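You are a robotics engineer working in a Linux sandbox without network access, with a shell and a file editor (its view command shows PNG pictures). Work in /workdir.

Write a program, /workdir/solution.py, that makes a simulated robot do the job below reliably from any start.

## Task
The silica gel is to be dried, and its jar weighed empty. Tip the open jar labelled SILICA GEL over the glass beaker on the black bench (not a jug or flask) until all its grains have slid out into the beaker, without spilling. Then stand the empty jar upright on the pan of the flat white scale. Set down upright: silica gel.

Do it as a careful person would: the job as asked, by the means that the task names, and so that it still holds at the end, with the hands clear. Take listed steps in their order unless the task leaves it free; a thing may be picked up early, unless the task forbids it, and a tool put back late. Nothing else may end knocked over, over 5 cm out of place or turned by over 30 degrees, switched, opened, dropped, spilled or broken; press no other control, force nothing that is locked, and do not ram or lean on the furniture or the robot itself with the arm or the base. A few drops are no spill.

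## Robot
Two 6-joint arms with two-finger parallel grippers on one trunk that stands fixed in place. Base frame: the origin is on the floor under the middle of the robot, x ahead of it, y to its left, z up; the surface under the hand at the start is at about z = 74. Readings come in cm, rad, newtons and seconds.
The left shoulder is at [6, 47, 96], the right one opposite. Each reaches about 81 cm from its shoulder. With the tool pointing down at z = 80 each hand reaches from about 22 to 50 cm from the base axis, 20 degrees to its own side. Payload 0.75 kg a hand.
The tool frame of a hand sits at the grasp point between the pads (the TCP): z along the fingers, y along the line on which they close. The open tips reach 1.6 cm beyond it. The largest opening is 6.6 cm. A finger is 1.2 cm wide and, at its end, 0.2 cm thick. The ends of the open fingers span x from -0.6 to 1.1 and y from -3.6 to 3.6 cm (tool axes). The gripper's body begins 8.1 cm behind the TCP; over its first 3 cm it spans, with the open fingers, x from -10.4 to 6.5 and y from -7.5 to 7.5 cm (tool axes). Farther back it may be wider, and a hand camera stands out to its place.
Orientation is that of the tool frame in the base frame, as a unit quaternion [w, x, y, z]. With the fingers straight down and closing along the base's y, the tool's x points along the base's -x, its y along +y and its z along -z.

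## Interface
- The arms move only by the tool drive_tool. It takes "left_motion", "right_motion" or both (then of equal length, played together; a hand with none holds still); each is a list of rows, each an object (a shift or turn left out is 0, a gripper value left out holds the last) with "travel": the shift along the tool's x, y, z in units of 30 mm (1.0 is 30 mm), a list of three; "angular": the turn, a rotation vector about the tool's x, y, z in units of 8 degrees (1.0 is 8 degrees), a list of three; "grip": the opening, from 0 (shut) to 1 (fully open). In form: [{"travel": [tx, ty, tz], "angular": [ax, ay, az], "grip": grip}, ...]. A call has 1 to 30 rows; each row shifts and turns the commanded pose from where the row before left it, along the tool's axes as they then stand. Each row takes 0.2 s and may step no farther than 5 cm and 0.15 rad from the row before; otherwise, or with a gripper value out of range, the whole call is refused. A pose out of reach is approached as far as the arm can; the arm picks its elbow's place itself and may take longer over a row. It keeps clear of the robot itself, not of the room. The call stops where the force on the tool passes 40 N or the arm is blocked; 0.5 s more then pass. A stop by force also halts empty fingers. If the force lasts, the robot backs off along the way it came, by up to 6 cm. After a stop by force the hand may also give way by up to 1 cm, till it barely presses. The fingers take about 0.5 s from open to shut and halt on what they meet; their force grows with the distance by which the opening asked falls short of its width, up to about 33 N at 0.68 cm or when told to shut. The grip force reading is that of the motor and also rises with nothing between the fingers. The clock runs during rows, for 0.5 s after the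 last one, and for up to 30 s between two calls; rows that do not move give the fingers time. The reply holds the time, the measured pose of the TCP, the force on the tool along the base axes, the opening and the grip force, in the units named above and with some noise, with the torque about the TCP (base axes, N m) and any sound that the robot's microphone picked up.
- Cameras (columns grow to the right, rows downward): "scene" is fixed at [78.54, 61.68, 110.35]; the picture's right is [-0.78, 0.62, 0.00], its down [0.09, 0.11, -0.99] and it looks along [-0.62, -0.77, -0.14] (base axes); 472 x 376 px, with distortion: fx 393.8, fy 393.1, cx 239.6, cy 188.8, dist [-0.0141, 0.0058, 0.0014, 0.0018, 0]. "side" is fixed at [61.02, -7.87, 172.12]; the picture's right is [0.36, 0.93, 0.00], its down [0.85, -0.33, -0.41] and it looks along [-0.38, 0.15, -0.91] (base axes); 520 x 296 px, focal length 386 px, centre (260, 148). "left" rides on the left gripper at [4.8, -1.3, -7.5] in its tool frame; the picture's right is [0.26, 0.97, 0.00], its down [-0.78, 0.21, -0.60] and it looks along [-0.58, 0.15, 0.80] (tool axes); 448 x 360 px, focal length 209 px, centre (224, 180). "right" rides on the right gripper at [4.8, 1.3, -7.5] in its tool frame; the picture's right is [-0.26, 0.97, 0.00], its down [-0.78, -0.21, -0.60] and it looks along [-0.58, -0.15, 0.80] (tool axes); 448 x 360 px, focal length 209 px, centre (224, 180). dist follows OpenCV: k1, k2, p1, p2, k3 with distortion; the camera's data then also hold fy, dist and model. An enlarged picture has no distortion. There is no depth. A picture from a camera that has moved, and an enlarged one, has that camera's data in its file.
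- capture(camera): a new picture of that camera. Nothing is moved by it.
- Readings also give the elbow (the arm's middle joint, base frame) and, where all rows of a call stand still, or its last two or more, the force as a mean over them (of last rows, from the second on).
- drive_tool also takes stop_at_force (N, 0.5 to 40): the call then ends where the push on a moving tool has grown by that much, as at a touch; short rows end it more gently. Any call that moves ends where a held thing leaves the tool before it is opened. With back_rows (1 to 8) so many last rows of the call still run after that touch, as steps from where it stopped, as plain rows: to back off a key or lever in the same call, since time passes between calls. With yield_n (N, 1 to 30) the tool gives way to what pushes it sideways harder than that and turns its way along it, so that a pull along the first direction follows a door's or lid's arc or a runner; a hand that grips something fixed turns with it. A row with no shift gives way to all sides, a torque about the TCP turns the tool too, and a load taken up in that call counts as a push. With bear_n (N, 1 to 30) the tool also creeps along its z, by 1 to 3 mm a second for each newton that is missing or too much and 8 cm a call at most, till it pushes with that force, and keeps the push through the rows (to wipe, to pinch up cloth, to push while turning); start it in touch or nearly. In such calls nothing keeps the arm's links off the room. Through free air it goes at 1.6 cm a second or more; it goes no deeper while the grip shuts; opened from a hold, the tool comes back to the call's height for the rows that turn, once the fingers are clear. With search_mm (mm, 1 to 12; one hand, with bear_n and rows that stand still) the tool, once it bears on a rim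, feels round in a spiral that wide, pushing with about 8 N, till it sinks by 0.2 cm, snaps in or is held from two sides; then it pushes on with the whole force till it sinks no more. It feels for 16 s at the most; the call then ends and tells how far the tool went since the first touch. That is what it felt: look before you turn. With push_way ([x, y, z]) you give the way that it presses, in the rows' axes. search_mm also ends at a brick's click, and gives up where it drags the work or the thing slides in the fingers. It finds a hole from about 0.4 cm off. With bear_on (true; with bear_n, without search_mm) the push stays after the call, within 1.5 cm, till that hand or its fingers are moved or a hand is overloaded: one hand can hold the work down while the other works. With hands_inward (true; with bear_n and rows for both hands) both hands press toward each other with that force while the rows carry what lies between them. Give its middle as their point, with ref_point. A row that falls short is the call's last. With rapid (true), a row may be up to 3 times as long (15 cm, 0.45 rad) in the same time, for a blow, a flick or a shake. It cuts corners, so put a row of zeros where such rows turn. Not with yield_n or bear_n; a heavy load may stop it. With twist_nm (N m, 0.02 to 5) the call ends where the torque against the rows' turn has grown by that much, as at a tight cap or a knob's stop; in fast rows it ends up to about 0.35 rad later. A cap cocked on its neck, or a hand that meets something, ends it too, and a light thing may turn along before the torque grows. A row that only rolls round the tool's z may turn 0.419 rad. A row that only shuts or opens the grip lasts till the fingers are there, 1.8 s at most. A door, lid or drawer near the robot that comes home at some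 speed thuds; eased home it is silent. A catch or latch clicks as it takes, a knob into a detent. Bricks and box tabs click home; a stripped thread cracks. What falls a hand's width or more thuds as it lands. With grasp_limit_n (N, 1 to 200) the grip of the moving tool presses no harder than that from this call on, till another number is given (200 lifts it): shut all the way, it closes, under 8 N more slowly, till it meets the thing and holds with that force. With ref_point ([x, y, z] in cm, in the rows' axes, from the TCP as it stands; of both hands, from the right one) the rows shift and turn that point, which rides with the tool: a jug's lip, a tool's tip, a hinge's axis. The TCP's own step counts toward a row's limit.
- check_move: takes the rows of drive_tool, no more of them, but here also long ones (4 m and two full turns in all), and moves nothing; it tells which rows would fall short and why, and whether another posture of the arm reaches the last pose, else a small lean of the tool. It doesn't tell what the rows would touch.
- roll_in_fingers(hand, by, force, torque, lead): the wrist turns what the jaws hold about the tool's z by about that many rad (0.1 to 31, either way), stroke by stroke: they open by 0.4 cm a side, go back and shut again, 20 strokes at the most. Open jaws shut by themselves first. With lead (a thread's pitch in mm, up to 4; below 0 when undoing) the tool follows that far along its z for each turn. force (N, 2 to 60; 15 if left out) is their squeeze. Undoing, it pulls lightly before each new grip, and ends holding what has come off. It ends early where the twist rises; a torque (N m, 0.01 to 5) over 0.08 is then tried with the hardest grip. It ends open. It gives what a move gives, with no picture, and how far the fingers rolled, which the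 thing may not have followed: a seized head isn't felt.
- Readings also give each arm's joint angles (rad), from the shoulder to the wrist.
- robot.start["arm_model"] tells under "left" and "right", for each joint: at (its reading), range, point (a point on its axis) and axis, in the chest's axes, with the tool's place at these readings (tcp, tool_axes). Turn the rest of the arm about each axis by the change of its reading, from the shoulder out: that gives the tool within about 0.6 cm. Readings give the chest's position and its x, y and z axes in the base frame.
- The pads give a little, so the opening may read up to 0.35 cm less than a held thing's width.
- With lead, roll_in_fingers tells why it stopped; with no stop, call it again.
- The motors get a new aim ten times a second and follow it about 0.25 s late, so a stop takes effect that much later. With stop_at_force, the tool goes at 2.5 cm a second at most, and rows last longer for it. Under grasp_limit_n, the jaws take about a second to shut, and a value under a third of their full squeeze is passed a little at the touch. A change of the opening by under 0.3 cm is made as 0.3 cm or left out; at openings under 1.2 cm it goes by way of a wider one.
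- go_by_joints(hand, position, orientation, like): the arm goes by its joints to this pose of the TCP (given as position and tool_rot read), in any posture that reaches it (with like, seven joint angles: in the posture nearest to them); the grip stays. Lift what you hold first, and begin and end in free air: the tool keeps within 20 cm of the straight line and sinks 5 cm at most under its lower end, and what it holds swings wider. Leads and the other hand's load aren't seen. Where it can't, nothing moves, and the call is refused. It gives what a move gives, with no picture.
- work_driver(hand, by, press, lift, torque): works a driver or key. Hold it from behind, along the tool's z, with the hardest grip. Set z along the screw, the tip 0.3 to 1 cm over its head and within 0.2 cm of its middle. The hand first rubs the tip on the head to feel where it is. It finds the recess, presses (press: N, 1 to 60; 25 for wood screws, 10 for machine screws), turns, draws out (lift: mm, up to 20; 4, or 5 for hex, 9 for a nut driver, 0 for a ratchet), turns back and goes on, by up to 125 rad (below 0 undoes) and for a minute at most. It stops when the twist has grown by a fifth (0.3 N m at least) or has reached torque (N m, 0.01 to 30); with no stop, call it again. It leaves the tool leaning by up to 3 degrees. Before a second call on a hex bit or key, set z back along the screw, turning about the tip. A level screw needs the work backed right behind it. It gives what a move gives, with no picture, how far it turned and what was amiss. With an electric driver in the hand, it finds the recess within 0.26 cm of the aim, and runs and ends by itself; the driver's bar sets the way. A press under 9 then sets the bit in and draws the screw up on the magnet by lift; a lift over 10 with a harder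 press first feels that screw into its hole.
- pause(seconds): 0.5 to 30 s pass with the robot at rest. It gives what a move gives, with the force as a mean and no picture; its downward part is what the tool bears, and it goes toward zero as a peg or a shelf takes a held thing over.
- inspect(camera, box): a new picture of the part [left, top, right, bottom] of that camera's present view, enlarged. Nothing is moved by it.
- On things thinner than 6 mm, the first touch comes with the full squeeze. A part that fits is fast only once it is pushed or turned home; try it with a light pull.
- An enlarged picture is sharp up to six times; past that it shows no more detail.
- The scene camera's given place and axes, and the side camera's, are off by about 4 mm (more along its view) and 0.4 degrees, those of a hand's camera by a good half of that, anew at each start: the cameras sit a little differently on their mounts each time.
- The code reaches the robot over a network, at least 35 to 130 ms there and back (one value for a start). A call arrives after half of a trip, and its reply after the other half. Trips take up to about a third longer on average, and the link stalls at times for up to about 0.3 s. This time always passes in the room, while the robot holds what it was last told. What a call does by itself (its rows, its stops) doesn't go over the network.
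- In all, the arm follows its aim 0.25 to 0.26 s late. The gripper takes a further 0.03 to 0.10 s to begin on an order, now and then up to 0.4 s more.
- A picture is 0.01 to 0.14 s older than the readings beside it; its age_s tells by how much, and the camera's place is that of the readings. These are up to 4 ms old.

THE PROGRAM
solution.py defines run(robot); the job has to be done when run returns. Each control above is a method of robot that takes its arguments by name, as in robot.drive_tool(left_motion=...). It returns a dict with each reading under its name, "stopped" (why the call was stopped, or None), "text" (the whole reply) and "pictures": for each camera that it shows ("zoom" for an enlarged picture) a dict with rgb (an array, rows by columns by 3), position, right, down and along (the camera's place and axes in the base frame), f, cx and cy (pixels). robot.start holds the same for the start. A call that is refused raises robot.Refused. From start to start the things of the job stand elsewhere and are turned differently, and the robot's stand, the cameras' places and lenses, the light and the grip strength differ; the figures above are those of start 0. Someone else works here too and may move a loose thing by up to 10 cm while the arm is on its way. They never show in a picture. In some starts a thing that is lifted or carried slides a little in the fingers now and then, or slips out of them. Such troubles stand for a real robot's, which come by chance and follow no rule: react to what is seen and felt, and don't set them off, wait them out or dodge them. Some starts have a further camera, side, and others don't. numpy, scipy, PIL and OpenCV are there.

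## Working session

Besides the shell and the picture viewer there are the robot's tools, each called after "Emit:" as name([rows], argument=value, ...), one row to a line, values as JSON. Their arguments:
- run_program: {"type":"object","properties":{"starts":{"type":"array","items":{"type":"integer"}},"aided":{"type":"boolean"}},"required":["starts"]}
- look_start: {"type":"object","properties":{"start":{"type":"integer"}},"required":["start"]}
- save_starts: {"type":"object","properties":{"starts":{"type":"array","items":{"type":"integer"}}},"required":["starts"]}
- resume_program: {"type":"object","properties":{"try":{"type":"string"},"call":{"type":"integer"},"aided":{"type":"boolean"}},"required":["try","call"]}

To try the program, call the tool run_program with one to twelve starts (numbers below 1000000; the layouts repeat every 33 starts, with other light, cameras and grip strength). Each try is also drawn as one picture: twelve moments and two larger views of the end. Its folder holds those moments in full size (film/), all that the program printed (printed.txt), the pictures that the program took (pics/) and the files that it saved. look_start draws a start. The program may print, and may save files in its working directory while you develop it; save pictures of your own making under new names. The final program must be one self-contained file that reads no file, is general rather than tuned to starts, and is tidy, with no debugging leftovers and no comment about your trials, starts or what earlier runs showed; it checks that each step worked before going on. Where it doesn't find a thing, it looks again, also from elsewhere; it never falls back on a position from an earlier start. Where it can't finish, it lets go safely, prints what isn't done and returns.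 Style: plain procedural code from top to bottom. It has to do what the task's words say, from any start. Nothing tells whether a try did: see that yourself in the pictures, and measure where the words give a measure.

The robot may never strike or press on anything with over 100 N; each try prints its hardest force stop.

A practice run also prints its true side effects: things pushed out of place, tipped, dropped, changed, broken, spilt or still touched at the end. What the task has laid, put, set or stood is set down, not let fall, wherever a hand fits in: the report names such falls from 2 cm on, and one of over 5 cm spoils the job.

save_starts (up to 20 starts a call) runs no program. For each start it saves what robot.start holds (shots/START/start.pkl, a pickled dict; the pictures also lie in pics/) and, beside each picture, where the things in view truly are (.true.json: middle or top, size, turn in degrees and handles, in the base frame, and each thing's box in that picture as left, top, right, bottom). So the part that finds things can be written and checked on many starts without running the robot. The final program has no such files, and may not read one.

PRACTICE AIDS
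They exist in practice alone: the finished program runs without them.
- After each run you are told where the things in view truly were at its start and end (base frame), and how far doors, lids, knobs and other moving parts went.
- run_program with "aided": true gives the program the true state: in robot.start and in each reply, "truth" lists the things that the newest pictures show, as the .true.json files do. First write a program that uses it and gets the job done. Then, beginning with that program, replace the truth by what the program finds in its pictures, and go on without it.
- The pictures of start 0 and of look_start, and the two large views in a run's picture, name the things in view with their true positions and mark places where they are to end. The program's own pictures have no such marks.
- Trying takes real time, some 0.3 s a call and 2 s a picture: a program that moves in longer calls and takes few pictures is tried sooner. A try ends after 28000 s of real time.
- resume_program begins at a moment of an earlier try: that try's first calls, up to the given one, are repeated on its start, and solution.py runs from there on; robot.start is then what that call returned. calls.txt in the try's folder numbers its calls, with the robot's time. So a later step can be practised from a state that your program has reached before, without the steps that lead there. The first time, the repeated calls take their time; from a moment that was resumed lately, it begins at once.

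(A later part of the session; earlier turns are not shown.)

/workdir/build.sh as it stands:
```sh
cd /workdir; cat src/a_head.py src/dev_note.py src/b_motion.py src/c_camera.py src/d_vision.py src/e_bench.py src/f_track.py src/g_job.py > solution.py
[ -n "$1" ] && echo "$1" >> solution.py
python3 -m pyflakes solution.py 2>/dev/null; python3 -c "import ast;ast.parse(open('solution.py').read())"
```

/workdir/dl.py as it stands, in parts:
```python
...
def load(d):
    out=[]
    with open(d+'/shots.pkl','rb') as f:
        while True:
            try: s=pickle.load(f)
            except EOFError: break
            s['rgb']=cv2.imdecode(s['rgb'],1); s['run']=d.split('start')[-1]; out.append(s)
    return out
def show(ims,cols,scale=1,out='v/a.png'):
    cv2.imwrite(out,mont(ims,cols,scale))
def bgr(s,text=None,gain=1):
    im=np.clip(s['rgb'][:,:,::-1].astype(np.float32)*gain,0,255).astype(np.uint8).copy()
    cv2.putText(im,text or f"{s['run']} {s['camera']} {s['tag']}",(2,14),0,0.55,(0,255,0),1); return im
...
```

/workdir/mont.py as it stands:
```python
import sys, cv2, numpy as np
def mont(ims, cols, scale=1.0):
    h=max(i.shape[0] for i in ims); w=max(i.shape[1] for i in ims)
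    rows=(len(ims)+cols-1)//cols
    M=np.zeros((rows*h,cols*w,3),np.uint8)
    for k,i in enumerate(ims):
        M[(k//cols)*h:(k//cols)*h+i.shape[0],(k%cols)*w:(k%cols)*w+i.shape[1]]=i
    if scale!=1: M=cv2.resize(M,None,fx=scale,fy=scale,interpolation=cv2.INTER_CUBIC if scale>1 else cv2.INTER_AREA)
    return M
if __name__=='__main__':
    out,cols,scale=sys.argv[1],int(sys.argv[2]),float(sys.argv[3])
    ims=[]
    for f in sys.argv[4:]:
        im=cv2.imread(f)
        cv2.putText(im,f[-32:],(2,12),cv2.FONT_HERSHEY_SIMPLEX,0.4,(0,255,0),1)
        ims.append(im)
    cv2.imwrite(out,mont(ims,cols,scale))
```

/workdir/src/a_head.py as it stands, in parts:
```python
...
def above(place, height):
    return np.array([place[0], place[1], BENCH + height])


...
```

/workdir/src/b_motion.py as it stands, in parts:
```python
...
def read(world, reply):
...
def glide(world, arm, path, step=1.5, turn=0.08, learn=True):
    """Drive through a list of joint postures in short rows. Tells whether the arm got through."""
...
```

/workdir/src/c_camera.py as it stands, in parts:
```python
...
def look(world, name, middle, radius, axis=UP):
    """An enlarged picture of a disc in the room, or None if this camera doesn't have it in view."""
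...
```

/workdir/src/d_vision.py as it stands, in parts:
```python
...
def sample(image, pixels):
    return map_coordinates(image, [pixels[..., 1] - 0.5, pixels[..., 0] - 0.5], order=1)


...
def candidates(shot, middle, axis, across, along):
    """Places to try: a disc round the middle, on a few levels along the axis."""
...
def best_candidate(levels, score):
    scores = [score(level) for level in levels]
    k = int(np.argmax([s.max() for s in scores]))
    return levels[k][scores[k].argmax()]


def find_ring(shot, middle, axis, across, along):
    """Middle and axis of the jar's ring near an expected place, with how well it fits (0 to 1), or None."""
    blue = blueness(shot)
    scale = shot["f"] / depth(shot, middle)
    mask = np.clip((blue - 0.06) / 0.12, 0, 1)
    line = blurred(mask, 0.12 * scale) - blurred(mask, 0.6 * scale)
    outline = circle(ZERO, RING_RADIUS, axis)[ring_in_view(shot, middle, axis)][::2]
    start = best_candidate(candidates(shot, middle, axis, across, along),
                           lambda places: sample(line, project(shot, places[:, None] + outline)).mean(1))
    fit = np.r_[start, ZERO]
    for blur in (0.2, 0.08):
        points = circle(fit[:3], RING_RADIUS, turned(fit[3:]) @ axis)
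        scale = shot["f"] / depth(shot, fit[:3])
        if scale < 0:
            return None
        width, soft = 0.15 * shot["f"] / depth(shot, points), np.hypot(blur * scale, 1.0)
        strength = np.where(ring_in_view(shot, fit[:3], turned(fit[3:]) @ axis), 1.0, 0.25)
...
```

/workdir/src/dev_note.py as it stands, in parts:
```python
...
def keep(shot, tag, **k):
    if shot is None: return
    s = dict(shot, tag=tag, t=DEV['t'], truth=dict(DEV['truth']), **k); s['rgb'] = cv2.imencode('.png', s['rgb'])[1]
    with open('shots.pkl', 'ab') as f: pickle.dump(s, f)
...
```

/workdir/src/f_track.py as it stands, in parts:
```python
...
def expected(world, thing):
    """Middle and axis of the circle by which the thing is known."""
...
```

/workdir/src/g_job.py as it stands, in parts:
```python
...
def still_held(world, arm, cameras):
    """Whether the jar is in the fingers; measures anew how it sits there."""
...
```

```bash
cd /workdir; cat src/g_job.py
```

```text
# ---------------------------------------------------------------- planning

def foot_at_grip(pitch):
    """Where the jar's foot is in tool axes after a grip at this pitch."""
    return GRIP_HEIGHT * np.array([np.cos(pitch), 0, np.sin(pitch)])


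def foot_in_hand(world):
    ring, axis, _ = in_hand(world)
    return ring - RING_HEIGHT * axis


def on_the_way(arm, way, place, back, up):
    """The posture with the jar's foot, real or to be, that far behind and above its place."""
    yaw = heading_to(arm["hand"], place) + way["swerve"]
    target = place + up * UP - back * np.array([np.cos(yaw), np.sin(yaw), 0])
    return posture(arm, target, way["pitch"], 0, way["swerve"], way["foot"])


def best_way(world, arm, place, pitches, foot=None):
    """The way to a jar standing at this place that keeps the hand clearest of everything, or None."""
    best = None
    for k, pitch in enumerate(pitches):
        for swerve in (0, -15, 15, -25, 25, -35, -45, -55, -65, -80):
            way = {"pitch": pitch, "swerve": SIDE[arm["hand"]] * rad(swerve), "foot": foot_at_grip(pitch) if foot is None else foot}
            path = [on_the_way(arm, way, place, *point) for point in [(WAY_IN[0][0], 16)] + WAY_IN]
            if any(joints is None for joints in path):
                continue
            room = min(hand_clearance(world, arm, joints) for joints in path)
            way["merit"] = min(room, 1.7) - 0.003 * abs(swerve) - 0.25 * k
            if room > 0.5 and (best is None or way["merit"] > best["merit"]):
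                best = way
    return best


def way_to_pan(world, arm, pitch, foot):
    """A place on the pan, as near to its middle as the arm allows, and the way to it; or None."""
    middle = above(pan_middle(world), SCALE_HEIGHT)
    for short in (0.0, 1.2, 2.4):
        place = middle + short * unit((SHOULDER[arm["hand"]] - middle) * [1, 1, 0])
        way = best_way(world, arm, place, pitch + rad([0, 3, -3, 6, -6]), foot)
        if way and way["merit"] > 0.2 * (2.4 - short):
            return place, way
    return None


def pour_posture(world, arm, ring, axis, part, lift=0.0):
    """The posture at this part (0 to 1) of the turn from upright to fully tipped, and the jar's tilt in it.

    The lowest point of the mouth stays just short of the beaker's middle, as low as the hand allows.
    """
    pitch = np.arctan2(-axis[2], -axis[0])
    last = np.clip(np.pi - POUR_TILT - pitch - rad(2), rad(-8), rad(10))
    pitch, roll = pitch + (last - pitch) * part ** 2, SIDE[arm["hand"]] * rad(167) * part
    beaker = world["state"][SLOT["beaker"]]
    axes = tool_axes(heading_to(arm["hand"], beaker), pitch, roll)
    upright = axes @ axis
    ahead = unit(upright * [1, 1, 0] + 0.05 * SIDE[arm["hand"]] * axes[:, 1] * [1, 1, 0] * (part < 0.3))
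    tilt = np.arccos(upright[2])
    lip = ring + (JAR_HEIGHT - RING_HEIGHT) * axis + MOUTH_RADIUS * (ahead * upright[2] - UP * np.sin(tilt)) @ axes
    height = RIM_HEIGHT + np.interp(tilt, rad([0, 50, 90, 105, 118]), [13, 10, 4.2, 3.2, 2.0]) + lift
    return posture(arm, above(beaker, height) - 1.2 * ahead, pitch, roll, 0, lip), tilt


def can_pour(world, arm, ring, axis):
    steps = [pour_posture(world, arm, ring, axis, part) for part in (0, 0.3, 0.6, 0.8, 1)]
    return all(joints is not None for joints, _ in steps) and steps[-1][1] > POUR_TILT - rad(7)


def choose_grip(world, place, poured):
    """The hand and the way to take the jar at this place, best such that it can do all that is left."""
    best = None
    for arm in world["arms"].values():
        for pitch in rad([26, 32, 45]):
            way = best_way(world, arm, place, [pitch])
            if way is None:
                continue
            axis = -unit(way["foot"])
            ring = way["foot"] + RING_HEIGHT * axis
            pours = poured or can_pour(world, arm, ring, axis)
            places = way_to_pan(world, arm, pitch, way["foot"]) is not None
            way.update(arm=arm, useful=places if poured else pours)
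            way["merit"] += 2 * way["useful"] + 0.6 * places + 0.3 * arm["practised"] - 1.5 * pitch
            if best is None or way["merit"] > best["merit"]:
                best = way
    return best


def free_place(world, arm, poured):
    """A near place on the bench to stand the jar on, where it can be gripped better, and the way to it."""
    here, pitch = pose(arm)[0], in_hand(world)[2]
    places = [above((x, y), 0) for x in range(36, 53, 4) for y in range(-10, 31, 4)]
    for useful in (True, False):
        for place in sorted(places, key=lambda p: np.linalg.norm(p - here)):
            if clearance(world, circle(place + 1.7 * UP, JAR_RADIUS + 1.5, count=16)) < 1.5:
                continue
            way = best_way(world, arm, place, pitch + rad([0, 3, -3, 6, -6]), foot_in_hand(world))
            grip = way and choose_grip(world, place, poured)
            if grip and (grip["useful"] or not useful):
                return place, way
    return None


# ---------------------------------------------------------------- the steps of the job

def jar_place(world):
    return above(world["state"][SLOT["jar"]], world["jar floor"])


def view_from(world, arm, place, height, back, pitch, roll):
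    """Take a hand to where its camera looks down on a place."""
    toward = unit((above(place, 0) - SHOULDER[arm["hand"]]) * [1, 1, 0])
    for more in (0, 5, 10, 15):
        joints = posture(arm, above(place, height) - (back + more) * toward, pitch, roll)
        if joints is not None:
            return swing(world, arm, joints)
    return False


def survey(world):
    """Find jar, beaker and scale, from further places if one of them doesn't show."""
    cameras = world["cameras"]
    for turn in range(4):
        for arm in world["arms"].values():
            park(world, arm)
        if turn:
            arm = world["arms"]["right" if turn == 2 else "left"]
            view_from(world, arm, PATCHES[turn - 1], 36, 16, rad(22), SIDE[arm["hand"]] * rad(160))
        if ("scale" in world or map_bench(world, [name for name in cameras if name not in HANDS]) or True) \
                and locate(world, "jar", cameras) and locate(world, "beaker", cameras) and map_bench(world, cameras):
            return True
    return False


def pick(world, poured):
    """Grip the jar from the side and lift it a little. Gives the arm that holds it, or None."""
    way = choose_grip(world, jar_place(world), poured)
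    if way is None:
        return None
    arm, cameras = way["arm"], world["cameras"]
    for other in world["arms"].values():
        if other is not arm:
            park(world, other)
    # Close views from two postures show how the joints are off, before the hand goes near anything.
    if not arm["practised"]:
        view_from(world, arm, world["state"][SLOT["beaker"]], 25, 7, rad(22), SIDE[arm["hand"]] * rad(160))
        observe(world, "jar", cameras)
        observe(world, "beaker", cameras)
    view_from(world, arm, jar_place(world), 21, 11, rad(55), 0)
    arm["practised"] = True
    if not (locate(world, "jar", cameras) and locate(world, "beaker", cameras)):
        return None
    way = choose_grip(world, jar_place(world), poured)
    if way is None or way["arm"] is not arm:
        return None
    note('grip', arm['hand'], np.degrees([way['pitch'], way['swerve']]), way['merit'], way['useful'], 'offsets', np.degrees(arm['offset']))
    planned = world["state"][SLOT["jar"]].copy(), world["state"][SLOT["beaker"]].copy()
    swing(world, arm, on_the_way(arm, way, jar_place(world), WAY_IN[0][0], 16))
    for k, point in enumerate(WAY_IN):
        joints = on_the_way(arm, way, jar_place(world), *point)
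        fine = joints is not None and settle(world, arm, joints, 1.5 if k < 2 else 0.8) < 0.8
        note('way in', point, pose(arm)[0] - pose(arm, joints)[0], arm['joints'], DEV['reply'][arm['hand'] + '_force'])
        if fine and k < 2:
            fine = observe(world, "jar", cameras if k == 0 else [arm["hand"]]) > 0 and locate(world, "beaker", others(world, arm))
            fine = fine and all(np.linalg.norm(world["state"][SLOT[thing]] - place) < 1.5 for thing, place in zip(("jar", "beaker"), planned))
        if not fine:
            back_out(world, arm, way, above(planned[0], world["jar floor"]), k)
            return None
    set_grip(world, arm, 0)
    note('gap', arm['gap'], DEV['truth'].get('silica gel jar'))
    if not 5.2 < arm["gap"] < 6.25:
        set_grip(world, arm, 1)
        back_out(world, arm, way, jar_place(world), len(WAY_IN))
        return None
    place, axes = pose(arm)
    ring, axis = (expected(world, "jar")[0] - place) @ axes, UP @ axes
    world["holder"] = arm
    world["found"].discard("jar")
    loosen(world, "held", [ring[0], 0, ring[2], np.arctan2(-axis[2], -axis[0]), 0])
    path = [on_the_way(arm, way, jar_place(world), 0, up) for up in (3, 7, 12)]
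    glide(world, arm, [joints for joints in path if joints is not None], 1.2)
    return arm


def back_out(world, arm, way, place, reached):
    """Leave by the way in, from the point of it that was reached."""
    points = WAY_IN[:reached][::-1][:3 if reached < len(WAY_IN) else None] + [(WAY_IN[0][0], 17)]
    path = [on_the_way(arm, way, place, *point) for point in points]
    glide(world, arm, [joints for joints in path if joints is not None], 1.2)


def still_held(world, arm, cameras):
    """Whether the jar is in the fingers; measures anew how it sits there."""
    if arm["gap"] > 3.5:
        observe(world, "held", cameras)
        return True
    print("The jar has slipped out of the fingers.")
    loosen(world, "jar", expected(world, "held")[0][:2])
    world["holder"] = None
    return False


def firmly_held(world, arm):
    """Whether the fingers are on the straight part of the jar and near its widest."""
    ring, axis, _ = in_hand(world)
    return arm["gap"] > 5.2 and 1.3 < ring @ axis < 6.0 and np.linalg.norm(ring - (ring @ axis) * axis) < 2.0


def tip_through(world, arm, parts, turn, lift=0.0):
    ring, axis, _ = in_hand(world)
    path = [pour_posture(world, arm, ring, axis, part, lift)[0] for part in parts]
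    done = all(joints is not None for joints in path) and glide(world, arm, path, 1.2, turn)
    note('tip', parts[-1], done, pose(arm)[0] - pose(arm, path[-1])[0], arm['joints'], 'room', min(hand_clearance(world, arm, q) for q in path if q is not None)); report(world, 'held', '-')
    return done


def part_at(world, arm, tilt):
    ring, axis, _ = in_hand(world)
    parts = np.linspace(0, 1, 21)
    return np.interp(tilt, [pour_posture(world, arm, ring, axis, part)[1] for part in parts], parts)


def pour(world, arm):
    """Tip the jar over the beaker and bring it upright again. Tells whether it was fully tipped."""
    cameras = world["cameras"]
    if not (locate(world, "beaker", others(world, arm)) and can_pour(world, arm, *in_hand(world)[:2])):
        return False
    swing(world, arm, pour_posture(world, arm, *in_hand(world)[:2], 0, 2)[0])
    keep(look(world, arm['hand'], expected(world, 'held')[0] - 7 * expected(world, 'held')[1], 3.5, expected(world, 'held')[1]), 'full')
    # No grain leaves a jar that is only level, so the aim is checked there.
    level = part_at(world, arm, rad(92))
    reached, fine = level, tip_through(world, arm, np.linspace(0, level, 8), 0.1)
    for _ in range(4):
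        fine = fine and still_held(world, arm, cameras) and firmly_held(world, arm) and locate(world, "beaker", cameras)
        joints = pour_posture(world, arm, *in_hand(world)[:2], level)[0]
        fine = fine and joints is not None
        if not fine or np.linalg.norm(pose(arm, joints)[0] - pose(arm)[0]) < 1.0:
            break
        tip_through(world, arm, [level], 0.1, 1.5)
        settle(world, arm, joints)
    else:
        fine = False
    for part in (part_at(world, arm, rad(112)), part_at(world, arm, rad(130)), 1.0):
        if fine:
            fine = tip_through(world, arm, np.linspace(reached, part, 5), 0.035) and still_held(world, arm, cameras if part < 1 else [])
            keep(look(world, 'scene', expected(world, 'beaker')[0] + UP, 9), 'pour')
            reached = part
    if fine:
        fine = tip_through(world, arm, [1.0, 0.95, 1.0, 0.95, 1.0], 0.1)
        read(world, world["robot"].pause(seconds=1.5))
    if arm["gap"] > 3.5:
        tip_through(world, arm, np.linspace(reached, 0, 12), 0.12, 1.5)
        keep(look(world, arm['hand'], expected(world, 'held')[0] - 7 * expected(world, 'held')[1], 3.5, expected(world, 'held')[1]), 'empty')
    return fine


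def set_down(world, arm, place, way):
    """Lower the jar till it stands, open the fingers and leave. Tells whether it was let go there."""
    high = on_the_way(arm, way, place, 0, BENCH + RIM_HEIGHT + 3 - place[2])
    if high is not None:
        swing(world, arm, high)
    for up in (4.0, 2.0):
        joints = on_the_way(arm, way, place, 0, up)
        if joints is None:
            return False
        pitch = in_hand(world)[2]
        settle(world, arm, joints, 1.2)
        if not still_held(world, arm, world["cameras"]):
            return False
        way = dict(way, foot=foot_in_hand(world), pitch=way["pitch"] + in_hand(world)[2] - pitch)
    # The soft arm stays behind its command once the jar bears on something.
    for up in np.arange(0.4, -3.0, -0.6):
        joints = on_the_way(arm, way, place, 0, up)
        if joints is None:
            break
        glide(world, arm, [joints], 0.4, learn=False)
        short = (pose(arm)[0] - pose(arm, joints)[0])[2]
        note('down', up, pose(arm)[0] - pose(arm, joints)[0], DEV['reply'][arm['hand'] + '_force'], DEV['truth'].get('silica gel jar'))
        if short > 0.7:
            break
    touch, axes = pose(arm)
    foot = touch + axes @ way["foot"]
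    if foot[2] > place[2] + 1.5:
        return False
    joints = on_the_way(arm, way, foot, 0, -0.1)
    if joints is not None:
        glide(world, arm, [joints], 0.5, learn=False)
    set_grip(world, arm, 1)
    note('open', pose(arm)[0] - touch, DEV['truth'].get('silica gel jar'))
    world["holder"] = None
    loosen(world, "jar", foot[:2])
    world["found"].add("jar")
    back_out(world, arm, way, foot, len(WAY_IN) - 1)
    note('left', DEV['truth'].get('silica gel jar'))
    return True


def on_pan(world):
    place = world["state"][SLOT["jar"]]
    return world["jar floor"] > 0 and np.linalg.norm(place - pan_middle(world)) < 3.6


def run(robot):
    world = make_world(robot)
    poured = done = False
    for _ in range(8):
        if world["holder"] is None:
            for arm in world["arms"].values():
                if arm["gap"] < 6.3:
                    set_grip(world, arm, 1)
            if not survey(world):
                break
            done = poured and on_pan(world)
            if done:
                break
            if pick(world, poured) is None:
                continue
        arm = world["holder"]
        if not still_held(world, arm, world["cameras"]):
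            continue
        if not poured and firmly_held(world, arm):
            poured = pour(world, arm)
            if not still_held(world, arm, world["cameras"]):
                continue
        goal = None
        if poured:
            map_bench(world, others(world, arm))
            goal = way_to_pan(world, arm, in_hand(world)[2], foot_in_hand(world))
        goal = goal or free_place(world, arm, poured)
        note('goal', goal)
        if goal:
            set_down(world, arm, *goal)
    note('offsets', np.degrees(world['state'][:12]))
    keep(look(world, 'scene', expected(world, 'beaker')[0] - 4 * UP, 9), 'end'); keep(look(world, world['cameras'][0], expected(world, 'beaker')[0] - 4 * UP, 12), 'end'); keep(look(world, 'right', jar_place(world) + 2 * UP, 7), 'end'); keep(look(world, world['cameras'][0], above(world['scale'][0], 2), 12), 'end')
    print("done" if done else "Not done.")
```

```bash
cd /workdir; ls runs/013_start33 runs/013_start33/pics | head -80; cat runs/013_start33/log.txt; cat dl.py
```

```text
runs/013_start33:
calls.txt
film
film.png
log.txt
pics
printed.txt
room107.npy
room4.npy
room80.npy
shots.pkl
solution.py

runs/013_start33/pics:
000_left.json
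000_left.png
000_right.json
000_right.png
000_scene.json
000_scene.png
000_side.json
000_side.png
003_zoom.json
003_zoom.png
004_zoom.json
004_zoom.png
005_zoom.json
005_zoom.png
006_zoom.json
006_zoom.png
008_zoom.json
008_zoom.png
009_zoom.json
009_zoom.png
010_zoom.json
010_zoom.png
011_zoom.json
011_zoom.png
012_zoom.json
012_zoom.png
013_zoom.json
013_zoom.png
014_zoom.json
014_zoom.png
015_zoom.json
015_zoom.png
016_zoom.json
016_zoom.png
017_zoom.json
017_zoom.png
018_zoom.json
018_zoom.png
019_zoom.json
019_zoom.png
022_zoom.json
022_zoom.png
023_zoom.json
023_zoom.png
024_zoom.json
024_zoom.png
025_zoom.json
025_zoom.png
026_zoom.json
026_zoom.png
027_zoom.json
027_zoom.png
028_zoom.json
028_zoom.png
029_zoom.json
029_zoom.png
031_zoom.json
031_zoom.png
033_zoom.json
033_zoom.png
034_zoom.json
034_zoom.png
035_zoom.json
035_zoom.png
036_zoom.json
036_zoom.png
  4.3 scale [ 30.5 -17. ] 0.0 0.81 true [30.5, -17.0, 74.9]
  4.3     scene jar fit 0.84 surprise 0.07 [48.16  5.41 81.7 ]
  4.3     left jar fit 0.82 surprise 1.27 [45.05  3.91 80.95]
  4.3     side jar fit 0.8 surprise 0.42 [48.43  4.8  81.83]
  4.3     right jar fit 0.79 surprise 0.35 [49.42  4.51 82.78]
  4.3   = jar 4 [48.22  5.04 78.65] tilt 0 ERR [-0.18  0.04  0.05] tilt 0
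  4.3     scene beaker fit 0.8 surprise 0.06 [44.63 18.74 83.47]
  4.3     side beaker fit 0.74 surprise 0.43 [44.48 18.88 82.33]
  4.3     left beaker fit 0.71 surprise 0.75 [45.14 18.49 83.14]
  4.3     right beaker fit 0.68 surprise 0.38 [44.76 17.92 83.99]
  4.3   = beaker 4 [44.65 18.75 78.75] tilt 0 ERR [-0.15  0.25  0.05] tilt 0
  4.3 scale [ 30.  -16.5] 0.0 0.68 true [30.5, -17.0, 74.9]
 12.8     scene jar fit 0.88 surprise 0.05 [48.23  5.1  81.7 ]
 12.8     right jar fit 0.87 surprise 0.13 [48.09  5.07 81.8 ]
 12.8     side jar fit 0.87 surprise 0.18 [48.29  5.13 82.03]
 12.8     left jar fit 0.84 surprise 4.35 [51.05  7.06 80.82]
 12.8   = jar 4 [48.46  5.05 78.65] tilt 0 ERR [0.06 0.05 0.05] tilt 0
 12.8     side beaker fit 0.84 surprise 0.31 [44.73 18.98 82.21]
 12.8     scene beaker fit 0.84 surprise 0.16 [44.77 18.55 83.33]
 12.8     left beaker fit 0.75 surprise 1.85 [45.17 18.1  83.02]
 12.8     right beaker fit 0.74 surprise 0.16 [44.76 18.07 83.82]
 12.8   = beaker 4 [44.86 18.57 78.75] tilt 0 ERR [0.06 0.07 0.05] tilt 0
 17.7     left jar fit 0.93 surprise 3.09 [49.11  5.33 82.66]
 17.7     right jar fit 0.9 surprise 0.11 [48.44  5.09 81.72]
 17.7     scene jar fit 0.9 surprise 0.11 [48.47  4.94 81.69]
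 17.7     side jar fit 0.85 surprise 0.09 [48.5   4.99 81.98]
 17.7   = jar 4 [48.64  4.86 78.65] tilt 0 ERR [ 0.24 -0.14  0.05] tilt 0
 17.7     left beaker nothing 0.42 2.5 0.82
 17.7     scene beaker fit 0.81 surprise 0.44 [44.74 18.08 83.06]
 17.7     right beaker fit 0.74 surprise 0.17 [44.94 17.89 83.75]
 17.7     side beaker fit 0.71 surprise 0.51 [44.84 18.87 81.78]
 17.7   = beaker 3 [45.   18.43 78.75] tilt 0 ERR [ 0.2  -0.07  0.05] tilt 0
 17.7 grip left [26. 45.] 3.78 True offsets [ 2.09 -1.39  2.02 -2.72 -4.92  1.57]
 24.4 way in (6.0, 10.0) [ 0.1   0.02 -0.01] [ 1.1   0.65  1.62  1.68 -0.83 -1.03] [-1.3, -0.8, 4.9]
 24.4     left jar fit 0.94 surprise 2.71 [49.13  5.15 82.08]
 24.4     right jar fit 0.9 surprise 0.14 [48.58  4.98 81.67]
 24.4     scene jar fit 0.89 surprise 0.2 [48.6   4.73 81.64]
 24.4     side jar fit 0.88 surprise 0.51 [48.66  4.83 82.2 ]
 24.4   = jar 4 [48.8   4.72 78.65] tilt 0 ERR [ 0.4  -0.28  0.05] tilt 0
 24.4     right beaker nothing 0.43 2.5 0.72
 24.4     side beaker fit 0.86 surprise 0.3 [45.02 18.63 82.19]
 24.4     scene beaker fit 0.8 surprise 0.22 [45.01 18.12 83.27]
 24.4   = beaker 2 [45.16 18.29 78.75] tilt 0 ERR [ 0.36 -0.21  0.05] tilt 0
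 28.4 way in (4.5, 6.5) [0.06 0.08 0.  ] [ 1.07  0.74  1.58  1.64 -0.82 -0.97] [-7.6, 10.9, 5.1]
 28.4     left jar fit 0.88 surprise 1.62 [48.67  4.58 81.8 ]
 28.4   = jar 1 [48.82  4.71 78.65] tilt 0 ERR [ 0.42 -0.29  0.05] tilt 0
 28.4     side beaker fit 0.86 surprise 0.28 [45.04 18.62 82.22]
 28.4     scene beaker fit 0.79 surprise 0.18 [45.01 18.09 83.25]
 28.4     right beaker fit 0.55 surprise 0.24 [45.58 19.25 82.86]
 28.4   = beaker 3 [45.17 18.29 78.75] tilt 0 ERR [ 0.37 -0.21  0.05] tilt 0
 32.4 way in (3.3, 1.5) [-0.08  0.17 -0.32] [ 1.06  0.88  1.52  1.58 -0.82 -0.87] [1.3, -1.1, 3.4]
 34.0 way in (0.0, 0.0) [-0.09  0.08 -0.01] [ 1.    0.96  1.38  1.61 -0.81 -0.93] [-9.1, 12.8, 6.8]
 35.5 gap 5.83 {'name': 'silica gel jar', 'centre': [48.4, 5.2, 78.6], 'size': [6.0, 6.0, 9.3], 'yaw': 152.0, 'tilt': 0, 'foot_top_z': [74.0, 83.3]}
 38.8     right held fit 0.96 surprise 0.21 [48.53  4.29 92.65]
 38.8     left held fit 0.96 surprise 0.97 [48.96  4.5  92.59]
 38.8     scene held fit 0.93 surprise 0.59 [48.67  4.47 92.36]
 38.8     side held fit 0.85 surprise 1.28 [48.63  4.62 92.79]
 38.8   = held 4 [48.7   4.55 89.43] tilt 1 ERR [ 0.5  -0.35  0.03] tilt 1 in hand [-3.23 -0.   -1.45] [26.42  0.07]
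 38.8     right beaker nothing 0.14 2.5 0.66
 38.8     side beaker fit 0.86 surprise 0.31 [45.05 18.59 82.17]
 38.8     scene beaker fit 0.79 surprise 0.23 [45.  18.  83.2]
 38.8   = beaker 2 [45.18 18.23 78.75] tilt 0 ERR [ 0.38 -0.27  0.05] tilt 0
 50.3 tip 0.6 True [ 0.06  0.1  -0.18] [ 0.7   0.4   2.2   0.04 -0.68  1.73] room 1.44
 50.3   = held - [43.91 12.72 89.79] tilt 92 ERR [ 0.71 -0.18 -0.21] tilt 92 in hand [-3.23 -0.01 -1.46] [26.42  0.07]
 50.3     side held nothing 0.52 3.82 2.5
 50.3     right held nothing None 3.91 2.59
 50.3     scene held fit 0.95 surprise 0.17 [44.45 15.65 89.76]
 50.3     left held fit 0.94 surprise 0.74 [44.53 15.53 89.73]
 50.3   = held 2 [43.62 12.69 89.85] tilt 93 ERR [ 0.42 -0.21 -0.15] tilt 92 in hand [-3.   -0.01 -1.53] [24.8   0.13]
 50.3     right beaker nothing 0.34 2.5 0.66
 50.3     left beaker nothing 0.45 2.5 0.69
 50.3     scene beaker fit 0.8 surprise 0.19 [45.06 18.1  83.26]
 50.3     side beaker fit 0.56 surprise 0.2 [45.23 17.98 84.16]
 50.3   = beaker 2 [45.2  18.28 78.75] tilt 0 ERR [ 0.4  -0.22  0.05] tilt 0
 55.6 tip 0.72 True [0.14 0.06 0.06] [ 0.68  0.45  2.21  0.04 -0.83  2.06] room 1.23
 55.6   = held - [44.75 13.71 89.94] tilt 112 ERR [ 0.45 -0.29 -0.06] tilt 112 in hand [-3.   -0.01 -1.53] [24.8   0.13]
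 55.6     side held nothing 0.48 3.82 2.5
 55.6     right held nothing None 3.87 2.56
 55.6     left held fit 0.94 surprise 0.4 [45.05 16.49 88.77]
 55.6     scene held fit 0.92 surprise 0.77 [45.08 16.55 88.84]
 55.6   = held 2 [44.69 13.77 90.01] tilt 113 ERR [ 0.39 -0.23  0.01] tilt 112 in hand [-2.94  0.01 -1.6 ] [24.57  0.77]
 60.5 tip 0.84 True [-0.12  0.07 -0.06] [ 0.65  0.49  2.23  0.04 -0.97  2.4 ] room 1.45
 60.5   = held - [45.21 15.12 90.17] tilt 131 ERR [ 0.41 -0.18 -0.03] tilt 130 in hand [-2.94  0.01 -1.6 ] [24.57  0.77]
 60.5     side held nothing None 3.85 2.54
 60.5     right held nothing None 3.85 2.54
 60.5     LOOSEN held
 60.5     scene held fit 0.93 surprise 28.52 [43.09 13.62 84.88]
 60.5     left held fit 0.92 surprise 1.48 [45.   17.27 88.67]
 60.5   = held 1 [44.8  15.01 90.68] tilt 133 ERR [-0.   -0.29  0.48] tilt 130 in hand [-2.46 -0.03 -1.66] [19.23  0.93]
 66.1 tip 1.0 True [0.13 0.04 0.01] [ 0.6   0.51  2.25  0.04 -1.05  2.88] room 1.94
 66.1   = held - [45.9  17.27 90.67] tilt 154 ERR [ 0.3  -0.13  0.47] tilt 149 in hand [-2.46 -0.03 -1.66] [19.23  0.93]
 66.1   = held 0 [45.9  17.27 90.67] tilt 154 ERR [ 0.3  -0.13  0.47] tilt 149 in hand [-2.46 -0.03 -1.66] [19.23  0.93]
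 68.6 tip 1.0 True [ 0.03 -0.1   0.01] [ 0.61  0.51  2.25  0.04 -1.05  2.87] room 2.5
 68.6   = held - [45.8  17.13 90.67] tilt 154 ERR [ 0.3  -0.17  0.47] tilt 149 in hand [-2.46 -0.03 -1.66] [19.23  0.93]
 80.2 tip 0.0 True [-0.12 -0.2  -0.18] [ 0.53  0.23  2.25  0.04 -0.51 -0.04] room 1.93
 80.2   = held - [46.97 20.92 93.15] tilt 1 ERR [ 0.07 -0.28 -0.75] tilt 6 in hand [-2.46 -0.03 -1.66] [19.23  0.93]
 80.2     right held fit 0.94 surprise 1.86 [47.34 21.49 96.78]
 80.2     left held fit 0.93 surprise 5.71 [46.87 21.12 96.14]
 80.2     scene held fit 0.9 surprise 2.88 [46.84 20.78 96.72]
 80.2     side held fit 0.79 surprise 1.27 [46.94 21.34 96.66]
 80.2   = held 4 [47.28 20.87 93.8 ] tilt 4 ERR [ 0.38 -0.33 -0.1 ] tilt 6 in hand [-2.62  0.   -1.8 ] [22.35  0.28]
 80.2 scale [ 31.  -17.5] 0.0 0.83 true [30.5, -17.0, 74.9]
 80.2 goal (array([ 32.8, -17.5,  75.8]), {'pitch': np.float64(0.3901625336133776), 'swerve': np.float64(-0.4363323129985824), 'foot': array([ 4.5 , -0.04,  1.13]), 'merit': np.float64(1.5735758170863146)})
 88.4     scene held nothing -0.15 4.02 2.72
 88.4     left held fit 0.92 surprise 1.94 [ 32.89 -17.9   88.11]
 88.4     right held fit 0.91 surprise 3.4 [ 33.01 -17.32  86.94]
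 88.4     side held fit 0.86 surprise 1.01 [ 33.07 -17.71  87.26]
 88.4   = held 3 [ 33.06 -17.75  84.46] tilt 3 ERR [ 0.36 -0.35  0.56] tilt 3 in hand [-3.38  0.04 -1.73] [26.11 -0.24]
 92.5     scene held nothing -0.33 3.87 2.57
 92.5     left held fit 0.94 surprise 0.33 [ 32.59 -17.44  84.63]
 92.5     right held fit 0.91 surprise 1.3 [ 32.6  -17.14  84.2 ]
 92.5     side held fit 0.79 surprise 0.37 [ 32.54 -17.53  84.25]
 92.5   = held 3 [ 32.58 -17.34  81.5 ] tilt 1 ERR [ 0.38 -0.24  0.4 ] tilt 2 in hand [-3.43  0.07 -1.79] [26.26 -0.56]
 96.1 down 0.4 [0.13 0.2  0.59] [-2.8, 2.8, 3.3] {'name': 'silica gel jar', 'centre': [32.4, -17.0, 81.0], 'size': [6.0, 6.0, 9.3], 'yaw': 68.0, 'tilt': 3, 'foot_top_z': [76.1, 85.8]}
 97.4 down -0.2 [0.06 0.05 0.75] [-8.1, 16.0, 10.1] {'name': 'silica gel jar', 'centre': [32.4, -17.2, 80.5], 'size': [6.0, 6.0, 9.3], 'yaw': 68.0, 'tilt': 2, 'foot_top_z': [75.7, 85.4]}
 99.5 open [ 0.08  0.01 -0.04] {'name': 'silica gel jar', 'centre': [32.4, -17.1, 80.4], 'size': [6.0, 6.0, 9.3], 'yaw': 65.0, 'tilt': 0, 'foot_top_z': [75.8, 85.1]}
104.2 left {'name': 'silica gel jar', 'centre': [32.4, -17.1, 80.4], 'size': [6.0, 6.0, 9.3], 'yaw': 65.0, 'tilt': 0, 'foot_top_z': [75.8, 85.1]}
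107.5     left jar nothing None 8.71 2.22
107.5     scene jar fit 0.94 surprise 0.18 [ 33.3  -17.22  83.75]
107.5     right jar fit 0.85 surprise 1.56 [ 32.88 -17.1   83.64]
107.5     side jar fit 0.82 surprise 0.69 [ 32.83 -17.4   83.59]
107.5   = jar 3 [ 33.04 -17.27  80.45] tilt 0 ERR [ 0.64 -0.17  0.05] tilt 0
107.5     scene beaker fit 0.83 surprise 0.11 [45.3  18.31 83.34]
107.5     side beaker fit 0.79 surprise 0.33 [45.22 18.8  82.12]
107.5     left beaker fit 0.78 surprise 1.92 [45.8  17.84 82.19]
107.5     right beaker fit 0.74 surprise 0.23 [45.21 17.8  83.73]
107.5   = beaker 4 [45.4  18.41 78.75] tilt 0 ERR [ 0.6  -0.09  0.05] tilt 0
107.5 scale [ 31. -17.] 0.0 0.69 true [30.5, -17.0, 74.9]
107.5 offsets [ 1.66 -0.47  1.1  -2.62 -5.03  1.94  0.42  1.62 -1.2  -0.98 -0.23 -2.42]
import pickle,glob,cv2,numpy as np
from mont import mont
def load(d):
    out=[]
    with open(d+'/shots.pkl','rb') as f:
        while True:
            try: s=pickle.load(f)
            except EOFError: break
            s['rgb']=cv2.imdecode(s['rgb'],1); s['run']=d.split('start')[-1]; out.append(s)
    return out
def show(ims,cols,scale=1,out='v/a.png'):
    cv2.imwrite(out,mont(ims,cols,scale))
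def bgr(s,text=None,gain=1):
    im=np.clip(s['rgb'][:,:,::-1].astype(np.float32)*gain,0,255).astype(np.uint8).copy()
    cv2.putText(im,text or f"{s['run']} {s['camera']} {s['tag']}",(2,14),0,0.55,(0,255,0),1); return im
def draw(im,uv,col=(0,255,0),closed=True):
    cv2.polylines(im,[np.round((uv-0.5)*16).astype(np.int32)],closed,col,1,cv2.LINE_AA,4)
```

View /workdir/runs/013_start33/film.png

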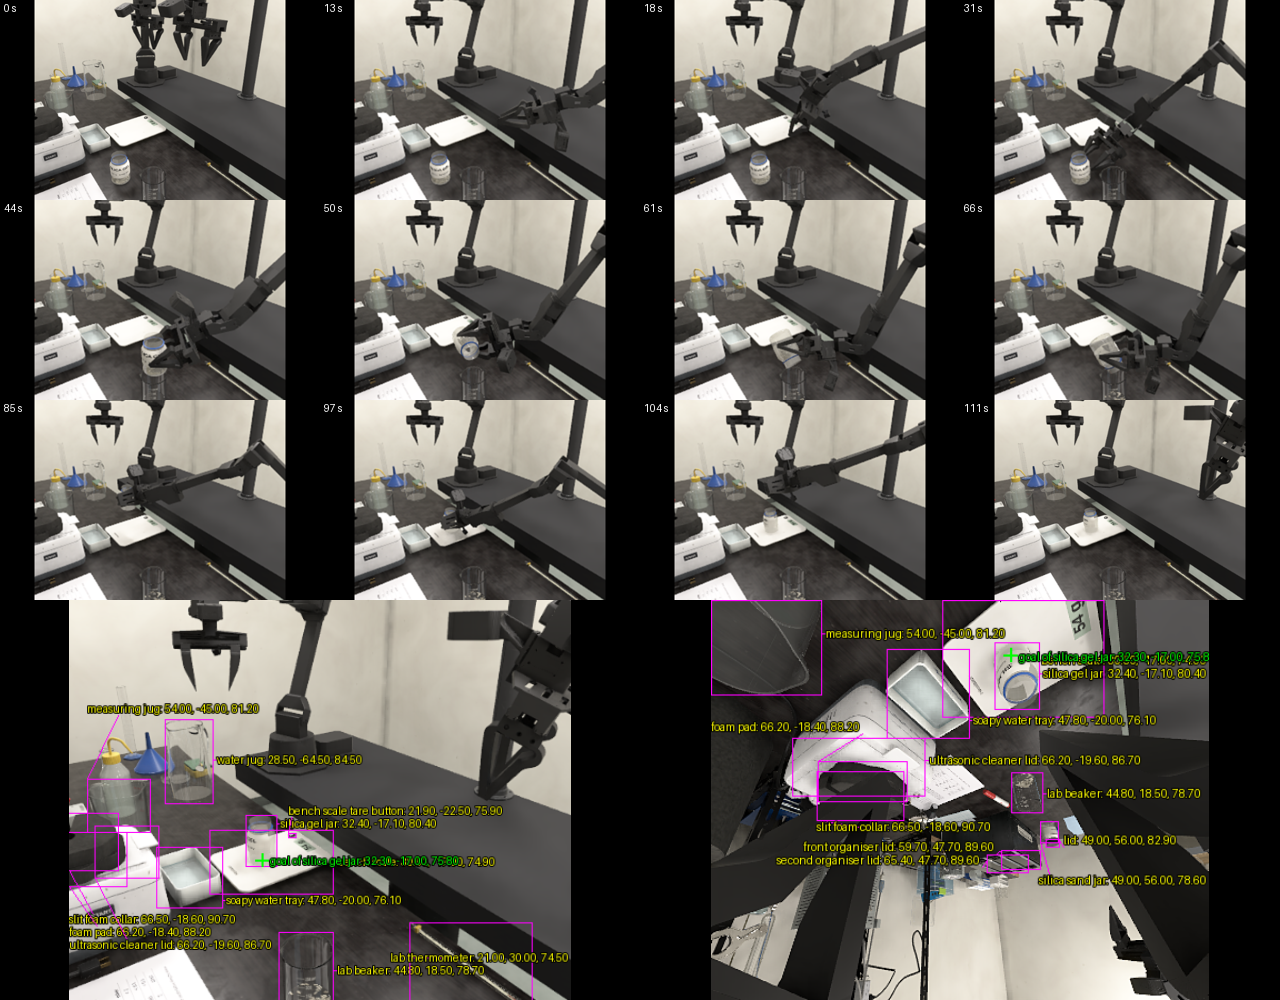

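```bash
cd /workdir; cat mont.py; cat > t.py <<'E'
from dl import *
S=load('runs/013_start33')
ims=[cv2.resize(bgr(s),(380,300)) for s in S if s['tag'] in('pour','full','empty','end')]
print([ (s['tag'],s['rgb'].shape) for s in S if s['tag'] in('pour','full','empty','end')])
show(ims,3)
E
python3 t.py
```

```text
import sys, cv2, numpy as np
def mont(ims, cols, scale=1.0):
    h=max(i.shape[0] for i in ims); w=max(i.shape[1] for i in ims)
    rows=(len(ims)+cols-1)//cols
    M=np.zeros((rows*h,cols*w,3),np.uint8)
    for k,i in enumerate(ims):
        M[(k//cols)*h:(k//cols)*h+i.shape[0],(k%cols)*w:(k%cols)*w+i.shape[1]]=i
    if scale!=1: M=cv2.resize(M,None,fx=scale,fy=scale,interpolation=cv2.INTER_CUBIC if scale>1 else cv2.INTER_AREA)
    return M
if __name__=='__main__':
    out,cols,scale=sys.argv[1],int(sys.argv[2]),float(sys.argv[3])
    ims=[]
    for f in sys.argv[4:]:
        im=cv2.imread(f)
        cv2.putText(im,f[-32:],(2,12),cv2.FONT_HERSHEY_SIMPLEX,0.4,(0,255,0),1)
        ims.append(im)
    cv2.imwrite(out,mont(ims,cols,scale))
[('full', (360, 448, 3)), ('pour', (376, 472, 3)), ('pour', (376, 472, 3)), ('pour', (376, 472, 3)), ('empty', (360, 448, 3)), ('end', (376, 472, 3)), ('end', (296, 520, 3)), ('end', (360, 448, 3)), ('end', (296, 520, 3))]
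```

View /workdir/v/a.png

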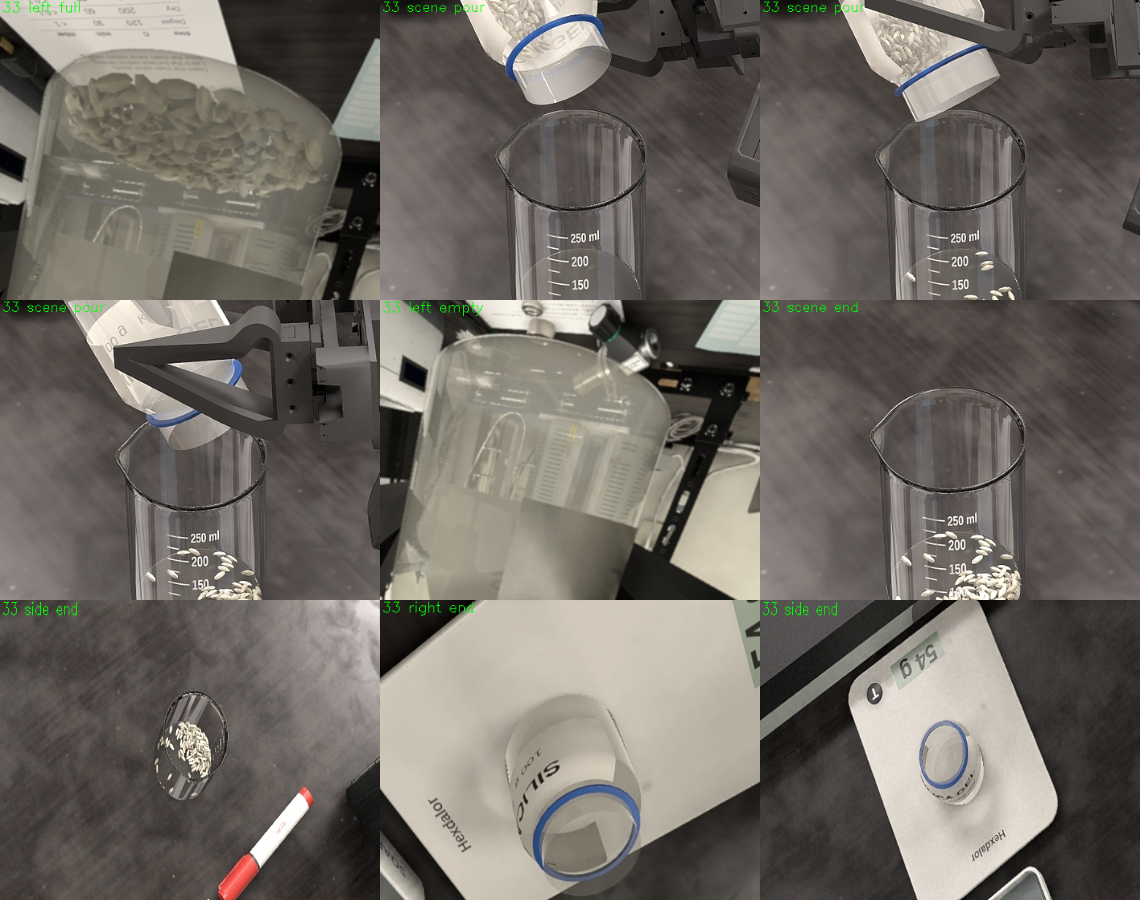

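```bash
cd /workdir; python3 - <<'E'
import re
p='src/d_vision.py'; s=open(p).read()
s=s.replace("""    start = best_candidate(candidates(shot, middle, axis, across, along),
                           lambda places: sample(line""","""    if len(outline) < 5:
        return None
    start = best_candidate(candidates(shot, middle, axis, across, along),
                           lambda places: sample(line""")
open(p,'w').write(s)
p='src/g_job.py'; s=open(p).read()
s=s.replace("""    keep(look(world, arm['hand'], expected(world, 'held')[0] - 7 * expected(world, 'held')[1], 3.5, expected(world, 'held')[1]), 'full')
""","""    foot_shots(world, arm, 'full')
""")
s=s.replace("""        keep(look(world, arm['hand'], expected(world, 'held')[0] - 7 * expected(world, 'held')[1], 3.5, expected(world, 'held')[1]), 'empty')
""","""        still_held(world, arm, cameras)
        foot_shots(world, arm, 'empty')
""")
s=s.replace("""def pour(world, arm):""","""def foot_shots(world, arm, tag):
    start = arm['joints']
    for turn in (0, 0.12):
        if turn: glide(world, arm, [start + [turn, 0, 0, 0, 0, 0]])
        ring, axis = expected(world, 'held')
        keep(look(world, arm['hand'], ring - 7 * axis, 3.5, axis), tag, middle=ring, axis=axis)


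def pour(world, arm):""")
s=s.replace("""    for up in (4.0, 2.0):
""","""    for name in world['cameras']: keep(look(world, name, above((36, -8), 0), 36), 'over', scale=world['scale'])
    for up in (4.0, 2.0):
""")
open(p,'w').write(s)
E
sh build.sh
```

```text
(no output)
```

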